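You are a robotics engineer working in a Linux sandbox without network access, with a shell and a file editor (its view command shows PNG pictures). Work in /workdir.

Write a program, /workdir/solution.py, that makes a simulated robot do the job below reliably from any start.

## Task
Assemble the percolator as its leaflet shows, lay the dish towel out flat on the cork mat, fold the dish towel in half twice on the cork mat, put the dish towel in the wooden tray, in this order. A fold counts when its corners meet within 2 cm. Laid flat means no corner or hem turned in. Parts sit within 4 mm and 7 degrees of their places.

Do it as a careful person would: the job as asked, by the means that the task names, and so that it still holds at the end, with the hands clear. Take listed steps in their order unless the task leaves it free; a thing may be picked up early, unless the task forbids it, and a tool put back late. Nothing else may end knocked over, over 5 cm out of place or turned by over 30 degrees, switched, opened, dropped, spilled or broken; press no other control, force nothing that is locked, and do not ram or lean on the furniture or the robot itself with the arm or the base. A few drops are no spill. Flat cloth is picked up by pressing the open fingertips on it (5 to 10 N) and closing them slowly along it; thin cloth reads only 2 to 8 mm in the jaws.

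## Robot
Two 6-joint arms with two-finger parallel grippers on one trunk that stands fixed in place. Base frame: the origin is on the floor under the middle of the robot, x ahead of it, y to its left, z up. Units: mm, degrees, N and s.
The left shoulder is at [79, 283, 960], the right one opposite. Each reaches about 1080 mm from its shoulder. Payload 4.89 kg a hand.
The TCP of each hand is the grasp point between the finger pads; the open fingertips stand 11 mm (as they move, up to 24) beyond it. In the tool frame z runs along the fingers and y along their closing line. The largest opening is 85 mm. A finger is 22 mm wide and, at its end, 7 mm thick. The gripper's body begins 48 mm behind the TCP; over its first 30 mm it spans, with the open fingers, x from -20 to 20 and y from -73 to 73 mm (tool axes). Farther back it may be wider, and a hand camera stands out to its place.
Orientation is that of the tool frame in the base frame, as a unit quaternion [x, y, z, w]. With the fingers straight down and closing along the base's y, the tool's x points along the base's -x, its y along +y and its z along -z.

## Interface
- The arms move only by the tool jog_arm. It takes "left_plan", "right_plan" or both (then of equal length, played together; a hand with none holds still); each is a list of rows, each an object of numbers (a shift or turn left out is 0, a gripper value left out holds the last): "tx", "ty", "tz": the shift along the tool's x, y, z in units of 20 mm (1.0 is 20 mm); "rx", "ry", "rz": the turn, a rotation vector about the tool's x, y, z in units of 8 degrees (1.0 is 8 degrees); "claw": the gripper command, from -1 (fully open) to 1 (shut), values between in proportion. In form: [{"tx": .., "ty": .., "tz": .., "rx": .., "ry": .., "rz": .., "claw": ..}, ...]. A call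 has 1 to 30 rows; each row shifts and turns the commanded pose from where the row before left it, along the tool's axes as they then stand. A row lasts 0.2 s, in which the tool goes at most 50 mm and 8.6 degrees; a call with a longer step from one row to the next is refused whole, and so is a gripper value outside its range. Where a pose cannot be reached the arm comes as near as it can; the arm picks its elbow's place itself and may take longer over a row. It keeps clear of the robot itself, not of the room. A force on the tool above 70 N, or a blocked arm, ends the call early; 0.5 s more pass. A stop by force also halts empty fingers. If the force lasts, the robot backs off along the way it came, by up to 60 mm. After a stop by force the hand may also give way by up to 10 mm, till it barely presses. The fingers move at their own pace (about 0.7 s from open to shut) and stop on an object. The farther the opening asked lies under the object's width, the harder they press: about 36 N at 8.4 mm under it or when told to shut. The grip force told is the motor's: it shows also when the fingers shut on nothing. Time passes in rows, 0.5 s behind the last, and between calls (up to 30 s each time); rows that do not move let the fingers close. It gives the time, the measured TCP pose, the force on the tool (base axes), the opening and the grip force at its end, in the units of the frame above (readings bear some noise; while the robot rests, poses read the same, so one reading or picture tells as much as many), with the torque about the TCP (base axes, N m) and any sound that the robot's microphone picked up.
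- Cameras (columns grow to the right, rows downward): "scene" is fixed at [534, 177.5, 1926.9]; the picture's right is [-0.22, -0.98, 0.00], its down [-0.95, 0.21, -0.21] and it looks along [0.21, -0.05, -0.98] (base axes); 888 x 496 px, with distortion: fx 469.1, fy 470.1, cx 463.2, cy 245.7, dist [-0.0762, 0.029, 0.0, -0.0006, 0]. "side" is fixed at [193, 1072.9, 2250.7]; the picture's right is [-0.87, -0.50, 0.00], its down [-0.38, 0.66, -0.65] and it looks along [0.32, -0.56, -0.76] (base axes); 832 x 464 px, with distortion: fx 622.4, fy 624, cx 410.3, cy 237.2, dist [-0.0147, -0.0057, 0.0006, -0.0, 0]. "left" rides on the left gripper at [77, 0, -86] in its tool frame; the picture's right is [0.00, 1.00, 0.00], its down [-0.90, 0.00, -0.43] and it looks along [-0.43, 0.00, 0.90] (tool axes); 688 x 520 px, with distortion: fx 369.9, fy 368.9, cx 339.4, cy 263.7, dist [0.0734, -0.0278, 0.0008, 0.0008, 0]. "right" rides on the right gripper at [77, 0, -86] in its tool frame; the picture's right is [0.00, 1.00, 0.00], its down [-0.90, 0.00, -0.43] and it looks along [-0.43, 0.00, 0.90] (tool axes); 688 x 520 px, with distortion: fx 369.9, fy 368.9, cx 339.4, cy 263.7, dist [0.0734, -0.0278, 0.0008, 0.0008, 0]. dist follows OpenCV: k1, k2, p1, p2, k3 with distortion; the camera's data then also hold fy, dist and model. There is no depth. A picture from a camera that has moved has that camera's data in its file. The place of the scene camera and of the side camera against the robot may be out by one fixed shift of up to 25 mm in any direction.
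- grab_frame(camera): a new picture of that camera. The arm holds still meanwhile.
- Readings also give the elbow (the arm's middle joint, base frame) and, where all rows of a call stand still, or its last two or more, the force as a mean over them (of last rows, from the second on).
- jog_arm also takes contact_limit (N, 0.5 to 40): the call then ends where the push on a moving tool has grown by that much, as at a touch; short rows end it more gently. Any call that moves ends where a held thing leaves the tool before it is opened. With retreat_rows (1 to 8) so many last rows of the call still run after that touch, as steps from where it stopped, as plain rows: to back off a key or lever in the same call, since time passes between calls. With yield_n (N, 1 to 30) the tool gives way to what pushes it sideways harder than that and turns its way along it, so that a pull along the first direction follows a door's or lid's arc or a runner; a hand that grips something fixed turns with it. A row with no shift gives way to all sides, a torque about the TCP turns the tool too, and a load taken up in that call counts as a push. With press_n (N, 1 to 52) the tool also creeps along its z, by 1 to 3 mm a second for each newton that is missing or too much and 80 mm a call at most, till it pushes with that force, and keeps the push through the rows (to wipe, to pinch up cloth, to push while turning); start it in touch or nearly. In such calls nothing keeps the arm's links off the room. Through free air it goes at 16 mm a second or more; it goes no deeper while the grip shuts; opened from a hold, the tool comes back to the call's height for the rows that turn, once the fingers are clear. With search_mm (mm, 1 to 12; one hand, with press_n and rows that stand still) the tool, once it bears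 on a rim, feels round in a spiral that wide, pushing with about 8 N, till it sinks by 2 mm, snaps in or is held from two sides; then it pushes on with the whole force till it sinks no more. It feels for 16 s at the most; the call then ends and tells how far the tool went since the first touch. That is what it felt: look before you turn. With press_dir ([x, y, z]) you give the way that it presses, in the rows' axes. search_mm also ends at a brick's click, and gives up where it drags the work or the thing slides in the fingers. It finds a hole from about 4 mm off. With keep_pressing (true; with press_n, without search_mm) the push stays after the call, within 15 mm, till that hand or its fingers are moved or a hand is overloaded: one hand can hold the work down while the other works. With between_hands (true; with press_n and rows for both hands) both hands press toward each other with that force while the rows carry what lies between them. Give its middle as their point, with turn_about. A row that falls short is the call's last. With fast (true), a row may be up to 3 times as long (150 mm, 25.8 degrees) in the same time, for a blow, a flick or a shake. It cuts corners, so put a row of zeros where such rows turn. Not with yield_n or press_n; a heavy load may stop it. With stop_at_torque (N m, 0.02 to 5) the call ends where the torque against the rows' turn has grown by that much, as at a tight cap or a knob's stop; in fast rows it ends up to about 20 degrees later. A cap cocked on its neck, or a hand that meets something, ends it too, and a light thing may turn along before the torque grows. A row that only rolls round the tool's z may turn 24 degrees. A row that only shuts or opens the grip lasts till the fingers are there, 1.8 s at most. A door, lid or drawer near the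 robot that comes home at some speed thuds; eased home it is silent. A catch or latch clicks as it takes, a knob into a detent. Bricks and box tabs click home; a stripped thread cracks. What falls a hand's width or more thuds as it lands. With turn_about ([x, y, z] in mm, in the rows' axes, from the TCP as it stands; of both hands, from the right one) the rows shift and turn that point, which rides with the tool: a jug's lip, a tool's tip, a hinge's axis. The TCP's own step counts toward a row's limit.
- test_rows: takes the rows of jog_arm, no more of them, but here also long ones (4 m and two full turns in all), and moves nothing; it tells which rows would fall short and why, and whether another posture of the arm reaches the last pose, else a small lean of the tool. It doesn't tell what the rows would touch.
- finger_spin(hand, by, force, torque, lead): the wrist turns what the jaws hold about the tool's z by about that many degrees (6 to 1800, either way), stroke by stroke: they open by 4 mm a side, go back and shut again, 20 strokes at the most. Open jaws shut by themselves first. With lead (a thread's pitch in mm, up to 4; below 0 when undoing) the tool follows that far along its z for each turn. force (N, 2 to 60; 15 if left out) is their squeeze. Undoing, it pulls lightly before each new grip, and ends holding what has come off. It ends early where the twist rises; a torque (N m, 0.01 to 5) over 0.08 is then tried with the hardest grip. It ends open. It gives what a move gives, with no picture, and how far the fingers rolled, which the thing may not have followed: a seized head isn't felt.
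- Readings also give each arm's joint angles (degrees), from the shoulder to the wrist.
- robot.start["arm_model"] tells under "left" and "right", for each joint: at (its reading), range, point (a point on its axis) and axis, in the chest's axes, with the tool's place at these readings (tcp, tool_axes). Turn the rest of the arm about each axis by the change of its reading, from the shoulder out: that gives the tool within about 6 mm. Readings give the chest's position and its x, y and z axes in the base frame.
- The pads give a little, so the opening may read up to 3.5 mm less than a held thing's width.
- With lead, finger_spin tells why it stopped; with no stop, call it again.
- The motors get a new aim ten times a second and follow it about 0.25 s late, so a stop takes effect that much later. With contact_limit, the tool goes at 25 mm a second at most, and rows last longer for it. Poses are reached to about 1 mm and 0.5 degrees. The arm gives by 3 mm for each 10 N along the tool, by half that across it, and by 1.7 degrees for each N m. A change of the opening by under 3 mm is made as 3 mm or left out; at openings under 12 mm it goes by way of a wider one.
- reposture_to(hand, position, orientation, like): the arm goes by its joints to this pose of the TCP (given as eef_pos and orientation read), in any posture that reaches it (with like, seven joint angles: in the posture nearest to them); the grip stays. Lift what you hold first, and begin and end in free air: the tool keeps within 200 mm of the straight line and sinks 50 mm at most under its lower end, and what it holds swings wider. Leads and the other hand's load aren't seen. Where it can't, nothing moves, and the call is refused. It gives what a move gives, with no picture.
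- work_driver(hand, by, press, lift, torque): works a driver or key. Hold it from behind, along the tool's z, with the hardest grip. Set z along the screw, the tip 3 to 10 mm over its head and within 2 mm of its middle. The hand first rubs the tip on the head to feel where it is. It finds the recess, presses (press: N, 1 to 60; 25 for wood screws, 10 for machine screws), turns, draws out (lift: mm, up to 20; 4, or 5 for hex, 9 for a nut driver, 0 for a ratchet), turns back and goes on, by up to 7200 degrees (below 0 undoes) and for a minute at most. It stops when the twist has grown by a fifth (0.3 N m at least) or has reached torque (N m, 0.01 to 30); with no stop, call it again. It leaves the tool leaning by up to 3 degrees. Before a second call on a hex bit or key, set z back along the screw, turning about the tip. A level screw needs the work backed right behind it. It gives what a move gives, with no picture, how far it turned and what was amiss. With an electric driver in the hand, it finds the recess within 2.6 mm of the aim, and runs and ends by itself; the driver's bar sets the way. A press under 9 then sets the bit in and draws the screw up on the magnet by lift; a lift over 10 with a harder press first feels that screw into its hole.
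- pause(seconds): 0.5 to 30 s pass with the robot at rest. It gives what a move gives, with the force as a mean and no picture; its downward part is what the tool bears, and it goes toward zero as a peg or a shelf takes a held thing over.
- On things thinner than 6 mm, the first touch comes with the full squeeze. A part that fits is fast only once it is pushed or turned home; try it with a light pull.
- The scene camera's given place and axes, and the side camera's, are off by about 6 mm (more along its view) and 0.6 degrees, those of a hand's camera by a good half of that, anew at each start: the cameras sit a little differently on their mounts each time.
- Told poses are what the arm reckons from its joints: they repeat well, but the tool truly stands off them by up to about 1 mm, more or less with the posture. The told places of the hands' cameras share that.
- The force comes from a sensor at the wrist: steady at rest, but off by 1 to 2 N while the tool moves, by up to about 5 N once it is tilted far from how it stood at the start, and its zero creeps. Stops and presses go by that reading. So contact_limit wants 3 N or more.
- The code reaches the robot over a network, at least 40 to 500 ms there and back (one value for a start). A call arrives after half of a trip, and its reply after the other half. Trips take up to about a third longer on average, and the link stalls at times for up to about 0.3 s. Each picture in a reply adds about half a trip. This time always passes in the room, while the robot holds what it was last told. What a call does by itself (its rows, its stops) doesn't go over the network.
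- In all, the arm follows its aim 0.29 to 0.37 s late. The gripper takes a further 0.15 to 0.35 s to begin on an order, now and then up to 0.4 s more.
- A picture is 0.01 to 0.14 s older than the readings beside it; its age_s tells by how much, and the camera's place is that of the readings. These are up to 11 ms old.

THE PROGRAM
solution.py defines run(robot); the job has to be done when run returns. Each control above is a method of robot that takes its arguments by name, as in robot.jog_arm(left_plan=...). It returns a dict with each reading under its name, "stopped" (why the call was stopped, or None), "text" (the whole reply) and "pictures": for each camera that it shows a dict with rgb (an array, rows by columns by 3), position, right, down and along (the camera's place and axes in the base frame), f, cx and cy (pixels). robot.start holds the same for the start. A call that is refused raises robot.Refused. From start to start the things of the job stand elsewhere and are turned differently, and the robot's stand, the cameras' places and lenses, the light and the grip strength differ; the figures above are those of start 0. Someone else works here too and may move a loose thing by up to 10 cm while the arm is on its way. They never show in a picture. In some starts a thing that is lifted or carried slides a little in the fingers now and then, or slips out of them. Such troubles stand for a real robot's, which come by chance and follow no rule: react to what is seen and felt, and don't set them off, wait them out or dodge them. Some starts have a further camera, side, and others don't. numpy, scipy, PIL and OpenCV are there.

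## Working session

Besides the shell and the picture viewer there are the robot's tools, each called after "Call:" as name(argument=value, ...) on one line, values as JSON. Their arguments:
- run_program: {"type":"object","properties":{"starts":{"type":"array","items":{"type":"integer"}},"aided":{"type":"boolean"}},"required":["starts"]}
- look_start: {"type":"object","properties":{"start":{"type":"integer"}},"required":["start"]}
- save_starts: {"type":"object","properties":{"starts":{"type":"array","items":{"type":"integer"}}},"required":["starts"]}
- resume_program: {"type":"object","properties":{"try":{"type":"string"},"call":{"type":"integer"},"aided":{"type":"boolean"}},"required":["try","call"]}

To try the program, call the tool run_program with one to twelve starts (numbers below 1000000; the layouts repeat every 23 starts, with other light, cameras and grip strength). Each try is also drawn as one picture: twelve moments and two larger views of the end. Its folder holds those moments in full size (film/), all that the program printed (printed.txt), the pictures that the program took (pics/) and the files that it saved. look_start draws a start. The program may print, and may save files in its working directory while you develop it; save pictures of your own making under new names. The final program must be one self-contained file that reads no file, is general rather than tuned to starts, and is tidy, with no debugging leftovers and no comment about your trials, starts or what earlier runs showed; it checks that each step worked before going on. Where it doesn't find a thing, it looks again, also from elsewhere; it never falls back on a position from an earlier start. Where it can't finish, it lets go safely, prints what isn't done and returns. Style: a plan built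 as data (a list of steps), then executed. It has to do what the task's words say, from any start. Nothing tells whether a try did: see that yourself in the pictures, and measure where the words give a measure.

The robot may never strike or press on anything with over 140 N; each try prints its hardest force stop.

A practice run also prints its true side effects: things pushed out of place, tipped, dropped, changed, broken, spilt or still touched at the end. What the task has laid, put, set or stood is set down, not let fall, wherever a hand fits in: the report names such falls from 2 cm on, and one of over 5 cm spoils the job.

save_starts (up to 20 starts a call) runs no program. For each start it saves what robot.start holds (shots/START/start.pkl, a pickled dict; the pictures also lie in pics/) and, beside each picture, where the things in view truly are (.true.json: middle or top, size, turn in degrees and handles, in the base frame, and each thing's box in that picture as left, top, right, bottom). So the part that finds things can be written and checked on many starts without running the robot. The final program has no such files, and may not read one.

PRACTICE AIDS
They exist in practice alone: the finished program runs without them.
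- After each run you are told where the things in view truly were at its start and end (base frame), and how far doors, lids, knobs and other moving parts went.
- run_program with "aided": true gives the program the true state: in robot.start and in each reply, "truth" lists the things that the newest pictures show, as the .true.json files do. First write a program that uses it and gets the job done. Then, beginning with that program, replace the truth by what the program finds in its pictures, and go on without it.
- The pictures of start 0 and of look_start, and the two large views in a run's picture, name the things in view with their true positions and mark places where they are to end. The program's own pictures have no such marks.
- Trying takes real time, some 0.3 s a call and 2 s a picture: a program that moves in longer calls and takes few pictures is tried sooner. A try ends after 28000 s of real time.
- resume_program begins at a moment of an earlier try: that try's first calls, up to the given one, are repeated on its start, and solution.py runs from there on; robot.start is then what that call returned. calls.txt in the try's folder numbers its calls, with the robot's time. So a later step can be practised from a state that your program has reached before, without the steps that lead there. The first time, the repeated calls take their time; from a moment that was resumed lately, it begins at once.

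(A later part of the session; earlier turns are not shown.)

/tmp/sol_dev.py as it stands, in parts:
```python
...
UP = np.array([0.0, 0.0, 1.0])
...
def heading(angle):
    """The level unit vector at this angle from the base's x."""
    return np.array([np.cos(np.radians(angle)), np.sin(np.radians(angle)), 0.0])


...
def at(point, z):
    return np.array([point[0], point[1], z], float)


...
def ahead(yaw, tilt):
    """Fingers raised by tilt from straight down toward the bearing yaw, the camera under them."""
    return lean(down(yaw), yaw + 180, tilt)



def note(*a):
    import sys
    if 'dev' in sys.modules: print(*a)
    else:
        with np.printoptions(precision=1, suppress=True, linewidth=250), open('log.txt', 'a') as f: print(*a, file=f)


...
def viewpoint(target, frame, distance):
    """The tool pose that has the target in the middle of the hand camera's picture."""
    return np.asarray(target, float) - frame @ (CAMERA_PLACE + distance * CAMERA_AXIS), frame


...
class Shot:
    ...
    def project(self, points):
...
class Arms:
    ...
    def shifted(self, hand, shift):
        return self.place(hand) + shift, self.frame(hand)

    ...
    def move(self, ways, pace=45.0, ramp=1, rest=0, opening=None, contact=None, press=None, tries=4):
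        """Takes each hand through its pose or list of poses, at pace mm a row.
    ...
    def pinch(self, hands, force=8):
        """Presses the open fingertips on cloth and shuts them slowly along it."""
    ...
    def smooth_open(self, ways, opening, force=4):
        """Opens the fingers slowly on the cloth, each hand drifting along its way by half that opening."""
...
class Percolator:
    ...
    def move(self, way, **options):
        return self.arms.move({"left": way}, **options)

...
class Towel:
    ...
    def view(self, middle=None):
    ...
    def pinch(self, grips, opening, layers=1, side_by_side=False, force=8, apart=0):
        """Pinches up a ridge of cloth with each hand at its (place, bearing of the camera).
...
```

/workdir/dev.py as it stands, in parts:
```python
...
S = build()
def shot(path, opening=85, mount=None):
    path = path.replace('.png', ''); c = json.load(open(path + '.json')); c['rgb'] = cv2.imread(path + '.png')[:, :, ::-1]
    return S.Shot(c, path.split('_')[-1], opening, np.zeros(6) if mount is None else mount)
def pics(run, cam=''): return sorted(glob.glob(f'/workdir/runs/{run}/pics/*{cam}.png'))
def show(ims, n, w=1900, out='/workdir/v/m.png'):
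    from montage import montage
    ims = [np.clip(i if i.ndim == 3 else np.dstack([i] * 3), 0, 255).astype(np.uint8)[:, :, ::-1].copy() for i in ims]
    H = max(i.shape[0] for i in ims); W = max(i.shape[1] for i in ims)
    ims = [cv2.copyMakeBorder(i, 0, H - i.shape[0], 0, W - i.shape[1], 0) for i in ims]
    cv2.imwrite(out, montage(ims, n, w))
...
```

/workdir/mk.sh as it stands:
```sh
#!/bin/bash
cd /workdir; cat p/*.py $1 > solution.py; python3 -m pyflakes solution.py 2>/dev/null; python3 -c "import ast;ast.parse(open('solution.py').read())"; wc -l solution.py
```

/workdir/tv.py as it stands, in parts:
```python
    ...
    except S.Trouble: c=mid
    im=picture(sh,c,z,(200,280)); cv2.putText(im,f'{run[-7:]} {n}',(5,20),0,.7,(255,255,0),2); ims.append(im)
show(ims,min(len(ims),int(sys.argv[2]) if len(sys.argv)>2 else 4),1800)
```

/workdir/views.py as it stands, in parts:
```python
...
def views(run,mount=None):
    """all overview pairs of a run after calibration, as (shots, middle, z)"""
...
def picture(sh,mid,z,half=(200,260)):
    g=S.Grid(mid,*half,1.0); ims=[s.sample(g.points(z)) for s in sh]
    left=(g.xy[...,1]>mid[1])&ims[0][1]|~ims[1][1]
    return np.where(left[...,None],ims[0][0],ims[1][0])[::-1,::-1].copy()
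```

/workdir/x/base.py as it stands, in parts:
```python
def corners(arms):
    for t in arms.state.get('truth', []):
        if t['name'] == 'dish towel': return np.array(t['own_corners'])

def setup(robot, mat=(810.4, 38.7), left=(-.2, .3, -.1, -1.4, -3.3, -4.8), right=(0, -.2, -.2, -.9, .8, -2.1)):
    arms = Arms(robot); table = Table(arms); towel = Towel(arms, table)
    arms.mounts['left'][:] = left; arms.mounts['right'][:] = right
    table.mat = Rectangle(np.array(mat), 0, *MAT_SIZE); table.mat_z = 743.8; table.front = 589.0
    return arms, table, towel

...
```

```bash
cd /workdir && grep -v overview runs/017_start13/log.txt | sed -n '8,48p' | cut -c1-150; grep -E "TOWEL view" runs/017_start13/log.txt | head -5
```

```text
calibrate [ -0.2  -0.2  -0.2  -0.5   0.8  -7.9   0.3  -0.1   0.2   1.7   4.8   0.6 743.6] 1378 [0.2 0.4]
mat 1.0 [809.4  -9.5] 0.0 743.6059946224451
STEP spread 0
TOWEL view [[667,53,749],[764,37,745],[933,13,747],[764,4,804]] 0.21 814.0 spread 269
  seen [813.4  11.1] b-27 255x108 flaw 43 area 0.21 True
  hems []
 . open_out r76 t36  l[631,326,1044] w65.1 r[698,40,894] w65.1
 . open_out r78 t37  l[632,325,1044] w65.1 r[700,40,804] w65.1
 . open_out r84 t40 stopped in row 2 (right hand): the force on the tool changed by as muc l[632,325,1044] w65.1 r[699,40,761] w65.1
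 . pinch r128 t51  l[631,325,1044] w65.1 r[699,39,768] w3.1
 . hang_up r166 t58  l[544,157,1113] w65.1 r[783,-6,1497] w3.1
 . lowest_corner r173 t59  l[546,160,1113] w85.2 r[783,-6,1497] w3.1
 . lowest_corner r184 t61  l[674,148,1125] w85.2 r[783,-6,1496] w3.1
 . lowest_corner r198 t64  l[599,43,1122] w85.2 r[783,-6,1497] w3.1
  tip [ 760.8   92.6 1090. ] miss 1.0 3
TOWEL hanging [[798,-31,1486],[796,64,1332],[760,93,1090],[811,-62,1230]] 0.1 1507.0 spread 417
 . take_lowest_corner r213 t67  l[756,95,1107] w85.2 r[782,-6,1497] w3.1
 . grip r223 t69  l[756,95,1107] w1.2 r[782,-6,1497] w3.1
  span 404
 . hand_over r248 t73  l[781,11,1189] w1.2 r[782,-214,963] w3.1
 . grip r256 t75  l[782,11,1190] w1.2 r[782,-214,964] w85.2
 . hang_up r274 t80  l[782,-10,1500] w1.2 r[544,-177,1113] w85.2
 . lowest_corner r279 t82  l[782,-11,1500] w1.2 r[544,-177,1114] w85.2
 . lowest_corner r287 t84  l[782,-11,1500] w1.2 r[672,-166,1050] w85.2
 . lowest_corner r296 t87  l[782,-11,1500] w1.2 r[599,-59,1061] w85.2
  tip [ 777.7 -104.  1025.5] miss 0.8 3
TOWEL hanging [[781,-104,1026],[826,-42,1124],[826,-14,1497],[804,27,1214]] 0.09 1497.0 spread 482
 . take_lowest_corner r306 t90  l[782,-10,1500] w1.2 r[773,-108,1043] w85.2
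 . grip r316 t92  l[782,-11,1500] w1.2 r[773,-108,1043] w1.9
  span 467
 . open_out r348 t99  l[658,205,782] w1.2 r[661,-263,782] w1.9
 . open_out r353 t100  l[648,205,776] w1.2 r[651,-263,775] w1.9
TOWEL diagonal [[671,-283,745],[850,-116,746],[676,224,745],[899,49,745]] 0.62 771.0 spread 507
 . grip r358 t102  l[648,205,776] w35.3 r[651,-263,774] w35.3
 . open_out r363 t103  l[628,225,905] w35.3 r[631,-283,904] w34.7
TOWEL view [[675,-284,749],[850,-116,746],[677,224,745],[899,49,745]] 0.63 759.0 spread 508
  seen [749.5 -29.6] b88 440x193 flaw 105 area 0.61 True
  hems [(np.float64(0.88), -36), (-0.09, -153), (-0.09, 27), (np.float64(-0.29), 33)]
  hem [(array([907.4,  41.5]), 127), (array([ 671.4, -282.5]), 91)] merit 0.88 0 air
 . pinch r375 t111  l[881,28,795] w36.0 r[676,-254,796] w36.3
 . pinch r377 t113  l[880,28,770] w36.0 r[676,-252,770] w36.3
TOWEL view [[667,53,749],[764,37,745],[933,13,747],[764,4,804]] 0.21 814.0 spread 269
TOWEL view [[675,-284,749],[850,-116,746],[677,224,745],[899,49,745]] 0.63 759.0 spread 508
TOWEL view [[931,-247,745],[647,-242,745],[642,166,747],[922,138,745]] 0.96 757.0 spread 504
TOWEL view [[925,-247,745],[647,-240,745],[650,161,746],[912,145,745]] 0.96 760.0 spread 492
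TOWEL view [[916,-264,745],[649,-251,745],[659,155,747],[932,126,745]] 0.95 762.0 spread 492
```

```bash
cd /workdir && cat dev.py | head -40; cat > t_c3.py <<'E'
from dev import *
S.note=lambda *a:None
m=np.array([-0.2,-0.2,-0.2,-0.5,0.8,-7.9,0.3,-0.1,0.2,1.7,4.8,0.6])
fs=[f for f in pics('017_start13') if ('left' in f or 'right' in f) and not f.split('/')[-1].startswith('000')]
ims=[]
for f in fs:
    n=int(f.split('/')[-1].split('_')[0])
    if n>60: break
    sh=shot(f,85,m[:6] if 'left' in f else m[6:])
    P=[764,4,804] if n<30 else [811,-62,1230] if n<45 else [804,27,1214]
    u,v=sh.project(np.array(P,float)).astype(int)
    if 40<u<648 and 40<v<480:
        im=cv2.resize(sh.rgb[v-40:v+40,u-40:u+40],None,fx=3,fy=3,interpolation=cv2.INTER_CUBIC).clip(0,255); cv2.circle(im,(120,120),3,(0,255,0),1); cv2.putText(im,str(n),(3,15),0,.6,(255,255,0),2); ims.append(im)
show(ims,6,1440)
E
python3 t_c3.py
```

```text
import json, glob, cv2, numpy as np, importlib, sys
def build(parts=None):
    src = ''.join(open(f).read() for f in sorted(glob.glob('/workdir/p/*.py')))
    ns = {'__name__': 'sol'}; import types; m = types.ModuleType('sol'); sys.modules['sol'] = m
    open('/tmp/sol_dev.py', 'w').write(src); exec(compile(src, '/tmp/sol_dev.py', 'exec'), m.__dict__); return m
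S = build()
def shot(path, opening=85, mount=None):
    path = path.replace('.png', ''); c = json.load(open(path + '.json')); c['rgb'] = cv2.imread(path + '.png')[:, :, ::-1]
    return S.Shot(c, path.split('_')[-1], opening, np.zeros(6) if mount is None else mount)
def pics(run, cam=''): return sorted(glob.glob(f'/workdir/runs/{run}/pics/*{cam}.png'))
def show(ims, n, w=1900, out='/workdir/v/m.png'):
    from montage import montage
    ims = [np.clip(i if i.ndim == 3 else np.dstack([i] * 3), 0, 255).astype(np.uint8)[:, :, ::-1].copy() for i in ims]
    H = max(i.shape[0] for i in ims); W = max(i.shape[1] for i in ims)
    ims = [cv2.copyMakeBorder(i, 0, H - i.shape[0], 0, W - i.shape[1], 0) for i in ims]
    cv2.imwrite(out, montage(ims, n, w))
def truth(n):
    T = {}
    for f in glob.glob(f'/workdir/shots/{n}/pics/*.true.json'):
        d = json.load(open(f)); d = d if isinstance(d, list) else d['things']
        for t in d: T[t['name']] = t
    return T
np.set_printoptions(precision=2, suppress=True, linewidth=200)
```

View /workdir/v/m.png

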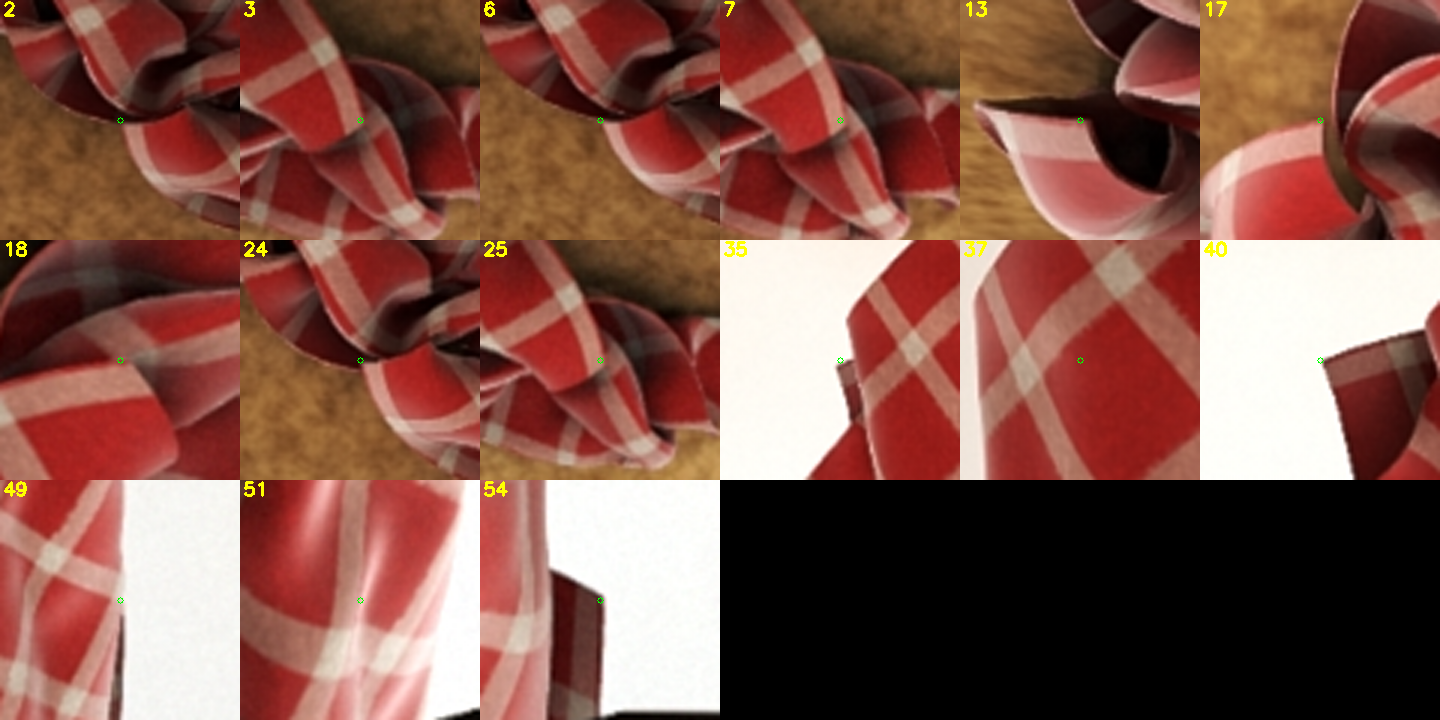

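```bash
cd /workdir && cat > t_flap.py <<'E'
from views import *
ims=[]
for run,ns in [('10',[67]),('11',[66]),('12',[66,157]),('13',[65,179,262]),('14',[64]),('2',[65]),('4',[68,120]),('5',[68]),('7',[67,107,213]),('9',[64,165,214])]:
    run='017_start'+run
    for n,sh,mid,z in views(run):
        if n in ns:
            im=picture(sh,(790,mid[1]+20),z,(170,290)); cv2.putText(im,f'{run[-7:]} {n}',(5,20),0,.7,(255,255,0),2); ims.append(im)
show(ims,4,1700)
E
python3 t_flap.py
```

```text
(no output)
```

View /workdir/v/m.png

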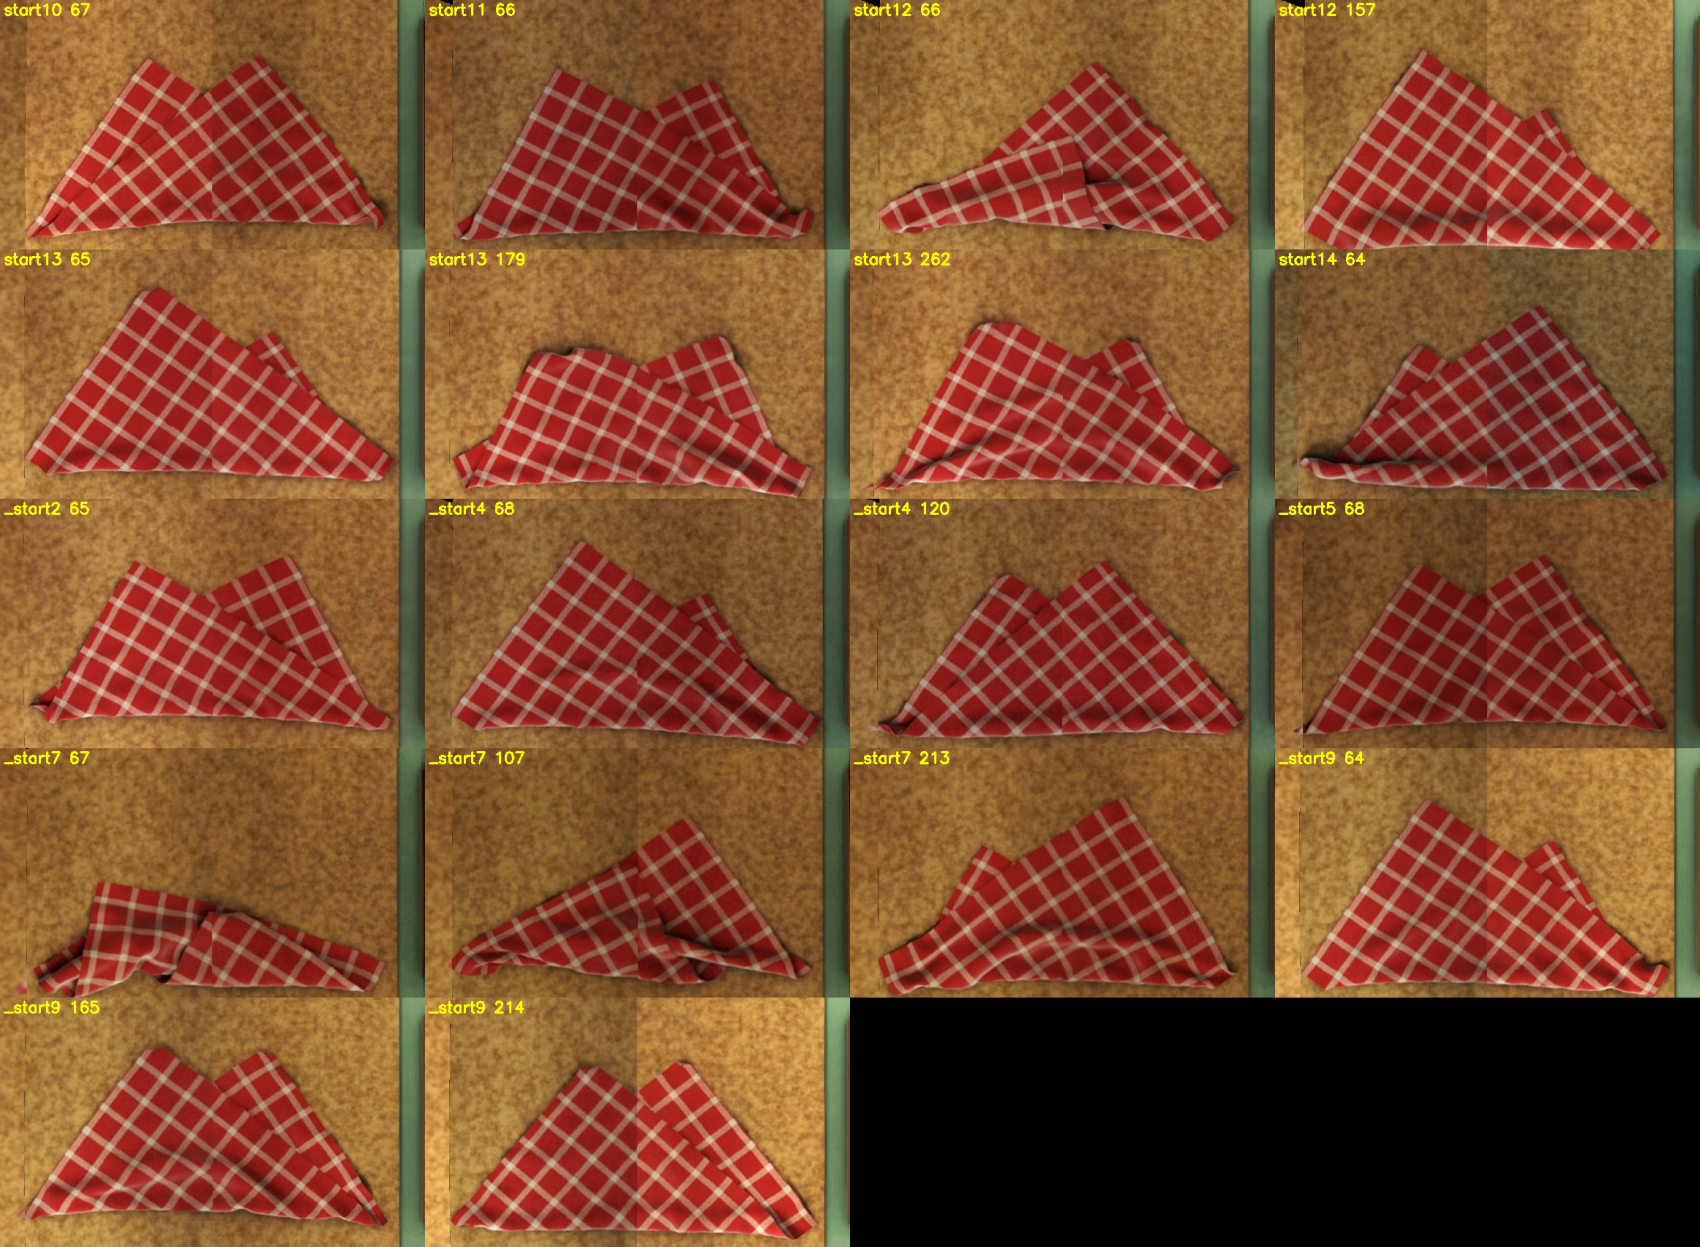

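```bash
cd /workdir && cat x/e7.py; cat t_corner.py; cat queue.txt; grep -E "^(TOWEL|  )" runs/034_start13/log.txt | head -12 | cut -c1-160
```

```text
def experiment(robot):
    arms, table, towel = setup(robot, mat=(809.4, -9.5), left=MOUNT[:6], right=MOUNT[6:12])
    def state(tag):
        seen = towel.view(); c = towel.ends(seen.corners(), near=False)['left']
        note('  MISS', tag, np.linalg.norm(seen.outline - c, axis=1).min().round(1), corners(arms)[3][:2] - c)
        return c
    out = heading(45)[:2]
    def stroke(c, force):
        hold = c - 200 * out; z = table.mat_z
        P = lambda p, h, f: by_fingertips(at(p, z + h), f)
        fl, fr = down(-45), down(60)
        arms.move({'left': [P(c - 45 * out, 120, fl), P(c - 45 * out, 30, fl)], 'right': [P(hold, 120, fr), P(hold, 30, fr)]}, opening=0)
        arms.move({'left': P(c - 45 * out, 10, fl), 'right': P(hold, 4, fr)}, pace=15)
        arms.jog({'right': [{'tx': 0.0}] * 6}, press_n=15, keep_pressing=True)
        arms.move({'left': P(c + 15 * out, 4, fl)}, pace=6, press=force)
        arms.move({h: arms.shifted(h, 100 * UP) for h in SIDE})
    def nip(c, deep, opening):
        towel.pinch({'left': (c - deep * out, 135)}, opening)
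        arms.move({'left': arms.shifted('left', 15 * UP + at(15 * out, 0))})
        arms.move({'left': arms.shifted('left', -12 * UP + at(8 * out, 0))})
        arms.grip(['left'], 40)
        arms.move({'left': arms.shifted('left', 100 * UP)})
    c = state('start')
    for name, op in (('stroke4', lambda c: stroke(c, 4)), ('nip', lambda c: nip(c, 32, 30)), ('stroke8', lambda c: stroke(c, 8))):
        try: op(c)
        except Trouble as e: note('TROUBLE', e); towel.let_go()
        c = state(name)
MOUNT = [-0.2, -0.2, -0.2, -0.5, 0.8, -7.9, 0.3, -0.1, 0.2, 1.7, 4.8, 0.6, 743.6]
from views import *
import sys
ims=[]
for run in sys.argv[1:]:
    for n,sh,mid,z in views(run):
        try: seen=S.LyingTowel(sh,mid,z)
        except S.Trouble: continue
        if seen.area<.84*121300: continue
        r=seen.rectangle(); C=seen.corners()
        order=sorted(range(4),key=lambda k:(C[k][0]>r.middle[0],-C[k][1]))
        miss=[np.linalg.norm(seen.outline-C[k],axis=1).min() for k in order]
        d=r.beyond(seen.outline); near=seen.outline[:,0]<r.middle[0]
        txt='%s %d %.0fx%.0f'%(run[-7:],n,r.length,r.width); t2='%s n%.0f f%.0f'%(np.round(miss).astype(int),np.abs(d[near]).max(),np.abs(d[~near]).max())
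        im=picture(sh,r.middle,z,(185,240)); cv2.putText(im,txt,(5,20),0,.7,(255,255,0),2); cv2.putText(im,t2,(5,362),0,.7,(255,255,0),2); ims.append(im)
print(len(ims)); show(ims[:28],7,2000)
TOWEL view [[916,-264,745],[649,-251,745],[659,155,747],[932,126,745]] 0.95 762.0 spread 492
  seen [788.9 -53.4] b87 409x290 flaw 15 area 0.93 True
  MISS start 9.4 [-12.1 -10.1]
TOWEL view [[961,-160,745],[679,-208,745],[835,46,745],[753,32,755]] 0.44 797.0 spread 298
  seen [799.  -80.6] b-90 251x244 flaw 85 area 0.43 True
  MISS stroke4 24.2 [-167.9  174.2]
TOWEL pinched [[958,-169,746],[689,-210,745],[836,46,745],[753,32,755]] 0.43 798.0 spread 295
TOWEL view [[978,-144,746],[711,-215,745],[835,48,745],[753,31,755]] 0.43 796.0 spread 291
  seen [805.5 -75.5] b-80 241x240 flaw 76 area 0.41 True
  MISS nip 39.7 [-163.6   46. ]
TOWEL view [[992,-130,746],[712,-212,745],[825,75,745],[751,42,753]] 0.49 789.0 spread 308
  seen [819.4 -61.2] b12 264x256 flaw 89 area 0.48 True
```

```bash
cd /workdir && cat > x/e8.py <<'E'

def experiment(robot):
    arms, table, towel = setup(robot, mat=(809.4, -9.5), left=MOUNT[:6], right=MOUNT[6:12])
    towel.view()
    out = heading(45)[:2]
    def look(tag):
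        c = corners(arms)[3]
        arms.move({'left': viewpoint(c, ahead(0, 10), 190)}, rest=2, opening=70); arms.look('left')
        C = corners(arms); note('  AFTER', tag, C[3], np.linalg.norm(C[3] - C[1]).round(), np.linalg.norm(C[3] - C[0]).round(), np.linalg.norm(C[3] - C[2]).round())
        return C[3][:2]
    d = look('start')
    for deep, opening in ((0, 18), (0, 26), (3, 22), (-3, 24), (6, 30), (0, 34)):
        try: towel.pinch({'left': (d - deep * out, 135)}, opening)
        except Trouble as e: note('TROUBLE', e)
        note('  width', arms.opening('left'))
        arms.smooth_open({'left': at(out, 0)}, 30)
        arms.move({'left': arms.shifted('left', 60 * UP)})
        d = look((deep, opening))
MOUNT = [-0.2, -0.2, -0.2, -0.5, 0.8, -7.9, 0.3, -0.1, 0.2, 1.7, 4.8, 0.6, 743.6]
E
./mk.sh "x/base.py x/e8.py"
```

```text
1548 solution.py
```

Call:
resume_program(try="017_start13", call=81, aided=true)

```text
start 13: the program ran to its end; ended at 278 s after 47 calls; force stops 0; side effects: none; picture: runs/035_start13/film.png
truly, at the start (base frame, mm): coffee pot middle [922.0, 369.0, 797.0], turned -37.0 degrees; pump stem middle [682.0, 469.0, 804.0], turned -139.0 degrees; coffee basket middle [657.0, 360.0, 758.0], turned -56.0 degrees; spreader plate middle [783.0, 362.0, 746.0], turned -99.0 degrees; coffee pot lid middle [814.0, 513.0, 759.0], turned 93.0 degrees; dish towel middle [805.0, 20.0, 765.0], its own corners [[667.0, 53.0, 749.0], [764.0, 37.0, 745.0], [933.0, 13.0, 747.0], [764.0, 4.0, 804.0]], 21% lying open; cork mat top [810.0, -10.0, 744.0], turned -90.0 degrees; wooden tray top [790.0, -433.0, 746.0], turned -90.0 degrees
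truly, at the end (base frame, mm): coffee pot middle [922.0, 369.0, 797.0], turned -37.0 degrees; pump stem middle [682.0, 469.0, 804.0], turned -139.0 degrees; coffee basket middle [657.0, 360.0, 758.0], turned -56.0 degrees; spreader plate middle [783.0, 362.0, 746.0], turned -99.0 degrees; coffee pot lid middle [814.0, 513.0, 759.0], turned 93.0 degrees; dish towel middle [826.0, -16.0, 746.0], its own corners [[946.0, -234.0, 746.0], [671.0, -205.0, 745.0], [701.0, 199.0, 747.0], [982.0, 169.0, 745.0]], 98% lying open; cork mat top [810.0, -10.0, 744.0], turned -90.0 degrees; wooden tray top [790.0, -433.0, 746.0], turned -90.0 degrees; percolator leaflet middle [1132.0, 83.0, 873.0], turned -87.0 degrees; wooden tray middle [790.0, -433.0, 757.0], turned -90.0 degrees
```

```bash
cd /workdir && grep -E "^(TOWEL|  [a-zA-Z]|TROUBLE|EXC)" runs/035_start13/log.txt | cut -c1-140; cat > t_c4.py <<'E'
from dev import *
import sys
fs=[f for f in pics(sys.argv[1],'left') if not f.split('/')[-1].startswith('000')][int(sys.argv[2]):]
ims=[cv2.resize(shot(f).rgb[130:400,180:500],None,fx=1.3,fy=1.3) for f in fs]
show(ims,4,1600)
E
python3 t_c4.py 035_start13 1
```

```text
TOWEL view [[916,-264,745],[649,-251,745],[659,155,747],[932,126,745]] 0.95 762.0 spread 492
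  seen [789.  -53.4] b87 409x290 flaw 15 area 0.93 True
  AFTER start [932. 126. 745.] 471.0 390.0 275.0
TOWEL pinched [[916,-264,745],[649,-251,745],[660,156,747],[934,126,745]] 0.95 762.0 spread 492
  width 1.6
  AFTER (0, 18) [936. 130. 745.] 477.0 396.0 276.0
TOWEL pinched [[923,-263,745],[649,-242,745],[668,163,747],[938,129,745]] 0.97 759.0 spread 496
  width 2.5
  AFTER (0, 26) [951. 142. 745.] 489.0 406.0 284.0
TOWEL pinched [[928,-258,745],[653,-235,745],[673,169,747],[950,139,745]] 0.97 759.0 spread 497
  width 1.6
  AFTER (3, 22) [957. 147. 745.] 488.0 406.0 285.0
TOWEL pinched [[935,-250,746],[659,-226,745],[681,179,747],[964,152,745]] 0.98 758.0 spread 499
TROUBLE the fingers shut without cloth
  width 0.0
  AFTER (-3, 24) [968. 157. 745.] 492.0 408.0 288.0
TOWEL pinched [[940,-243,746],[664,-217,745],[690,188,747],[966,152,745]] 0.98 758.0 spread 498
  width 1.6
  AFTER (6, 30) [972. 161. 745.] 487.0 405.0 282.0
TOWEL pinched [[946,-235,746],[671,-205,745],[701,199,747],[974,159,745]] 0.98 758.0 spread 498
  width 1.6
  AFTER (0, 34) [982. 169. 745.] 486.0 405.0 283.0
```

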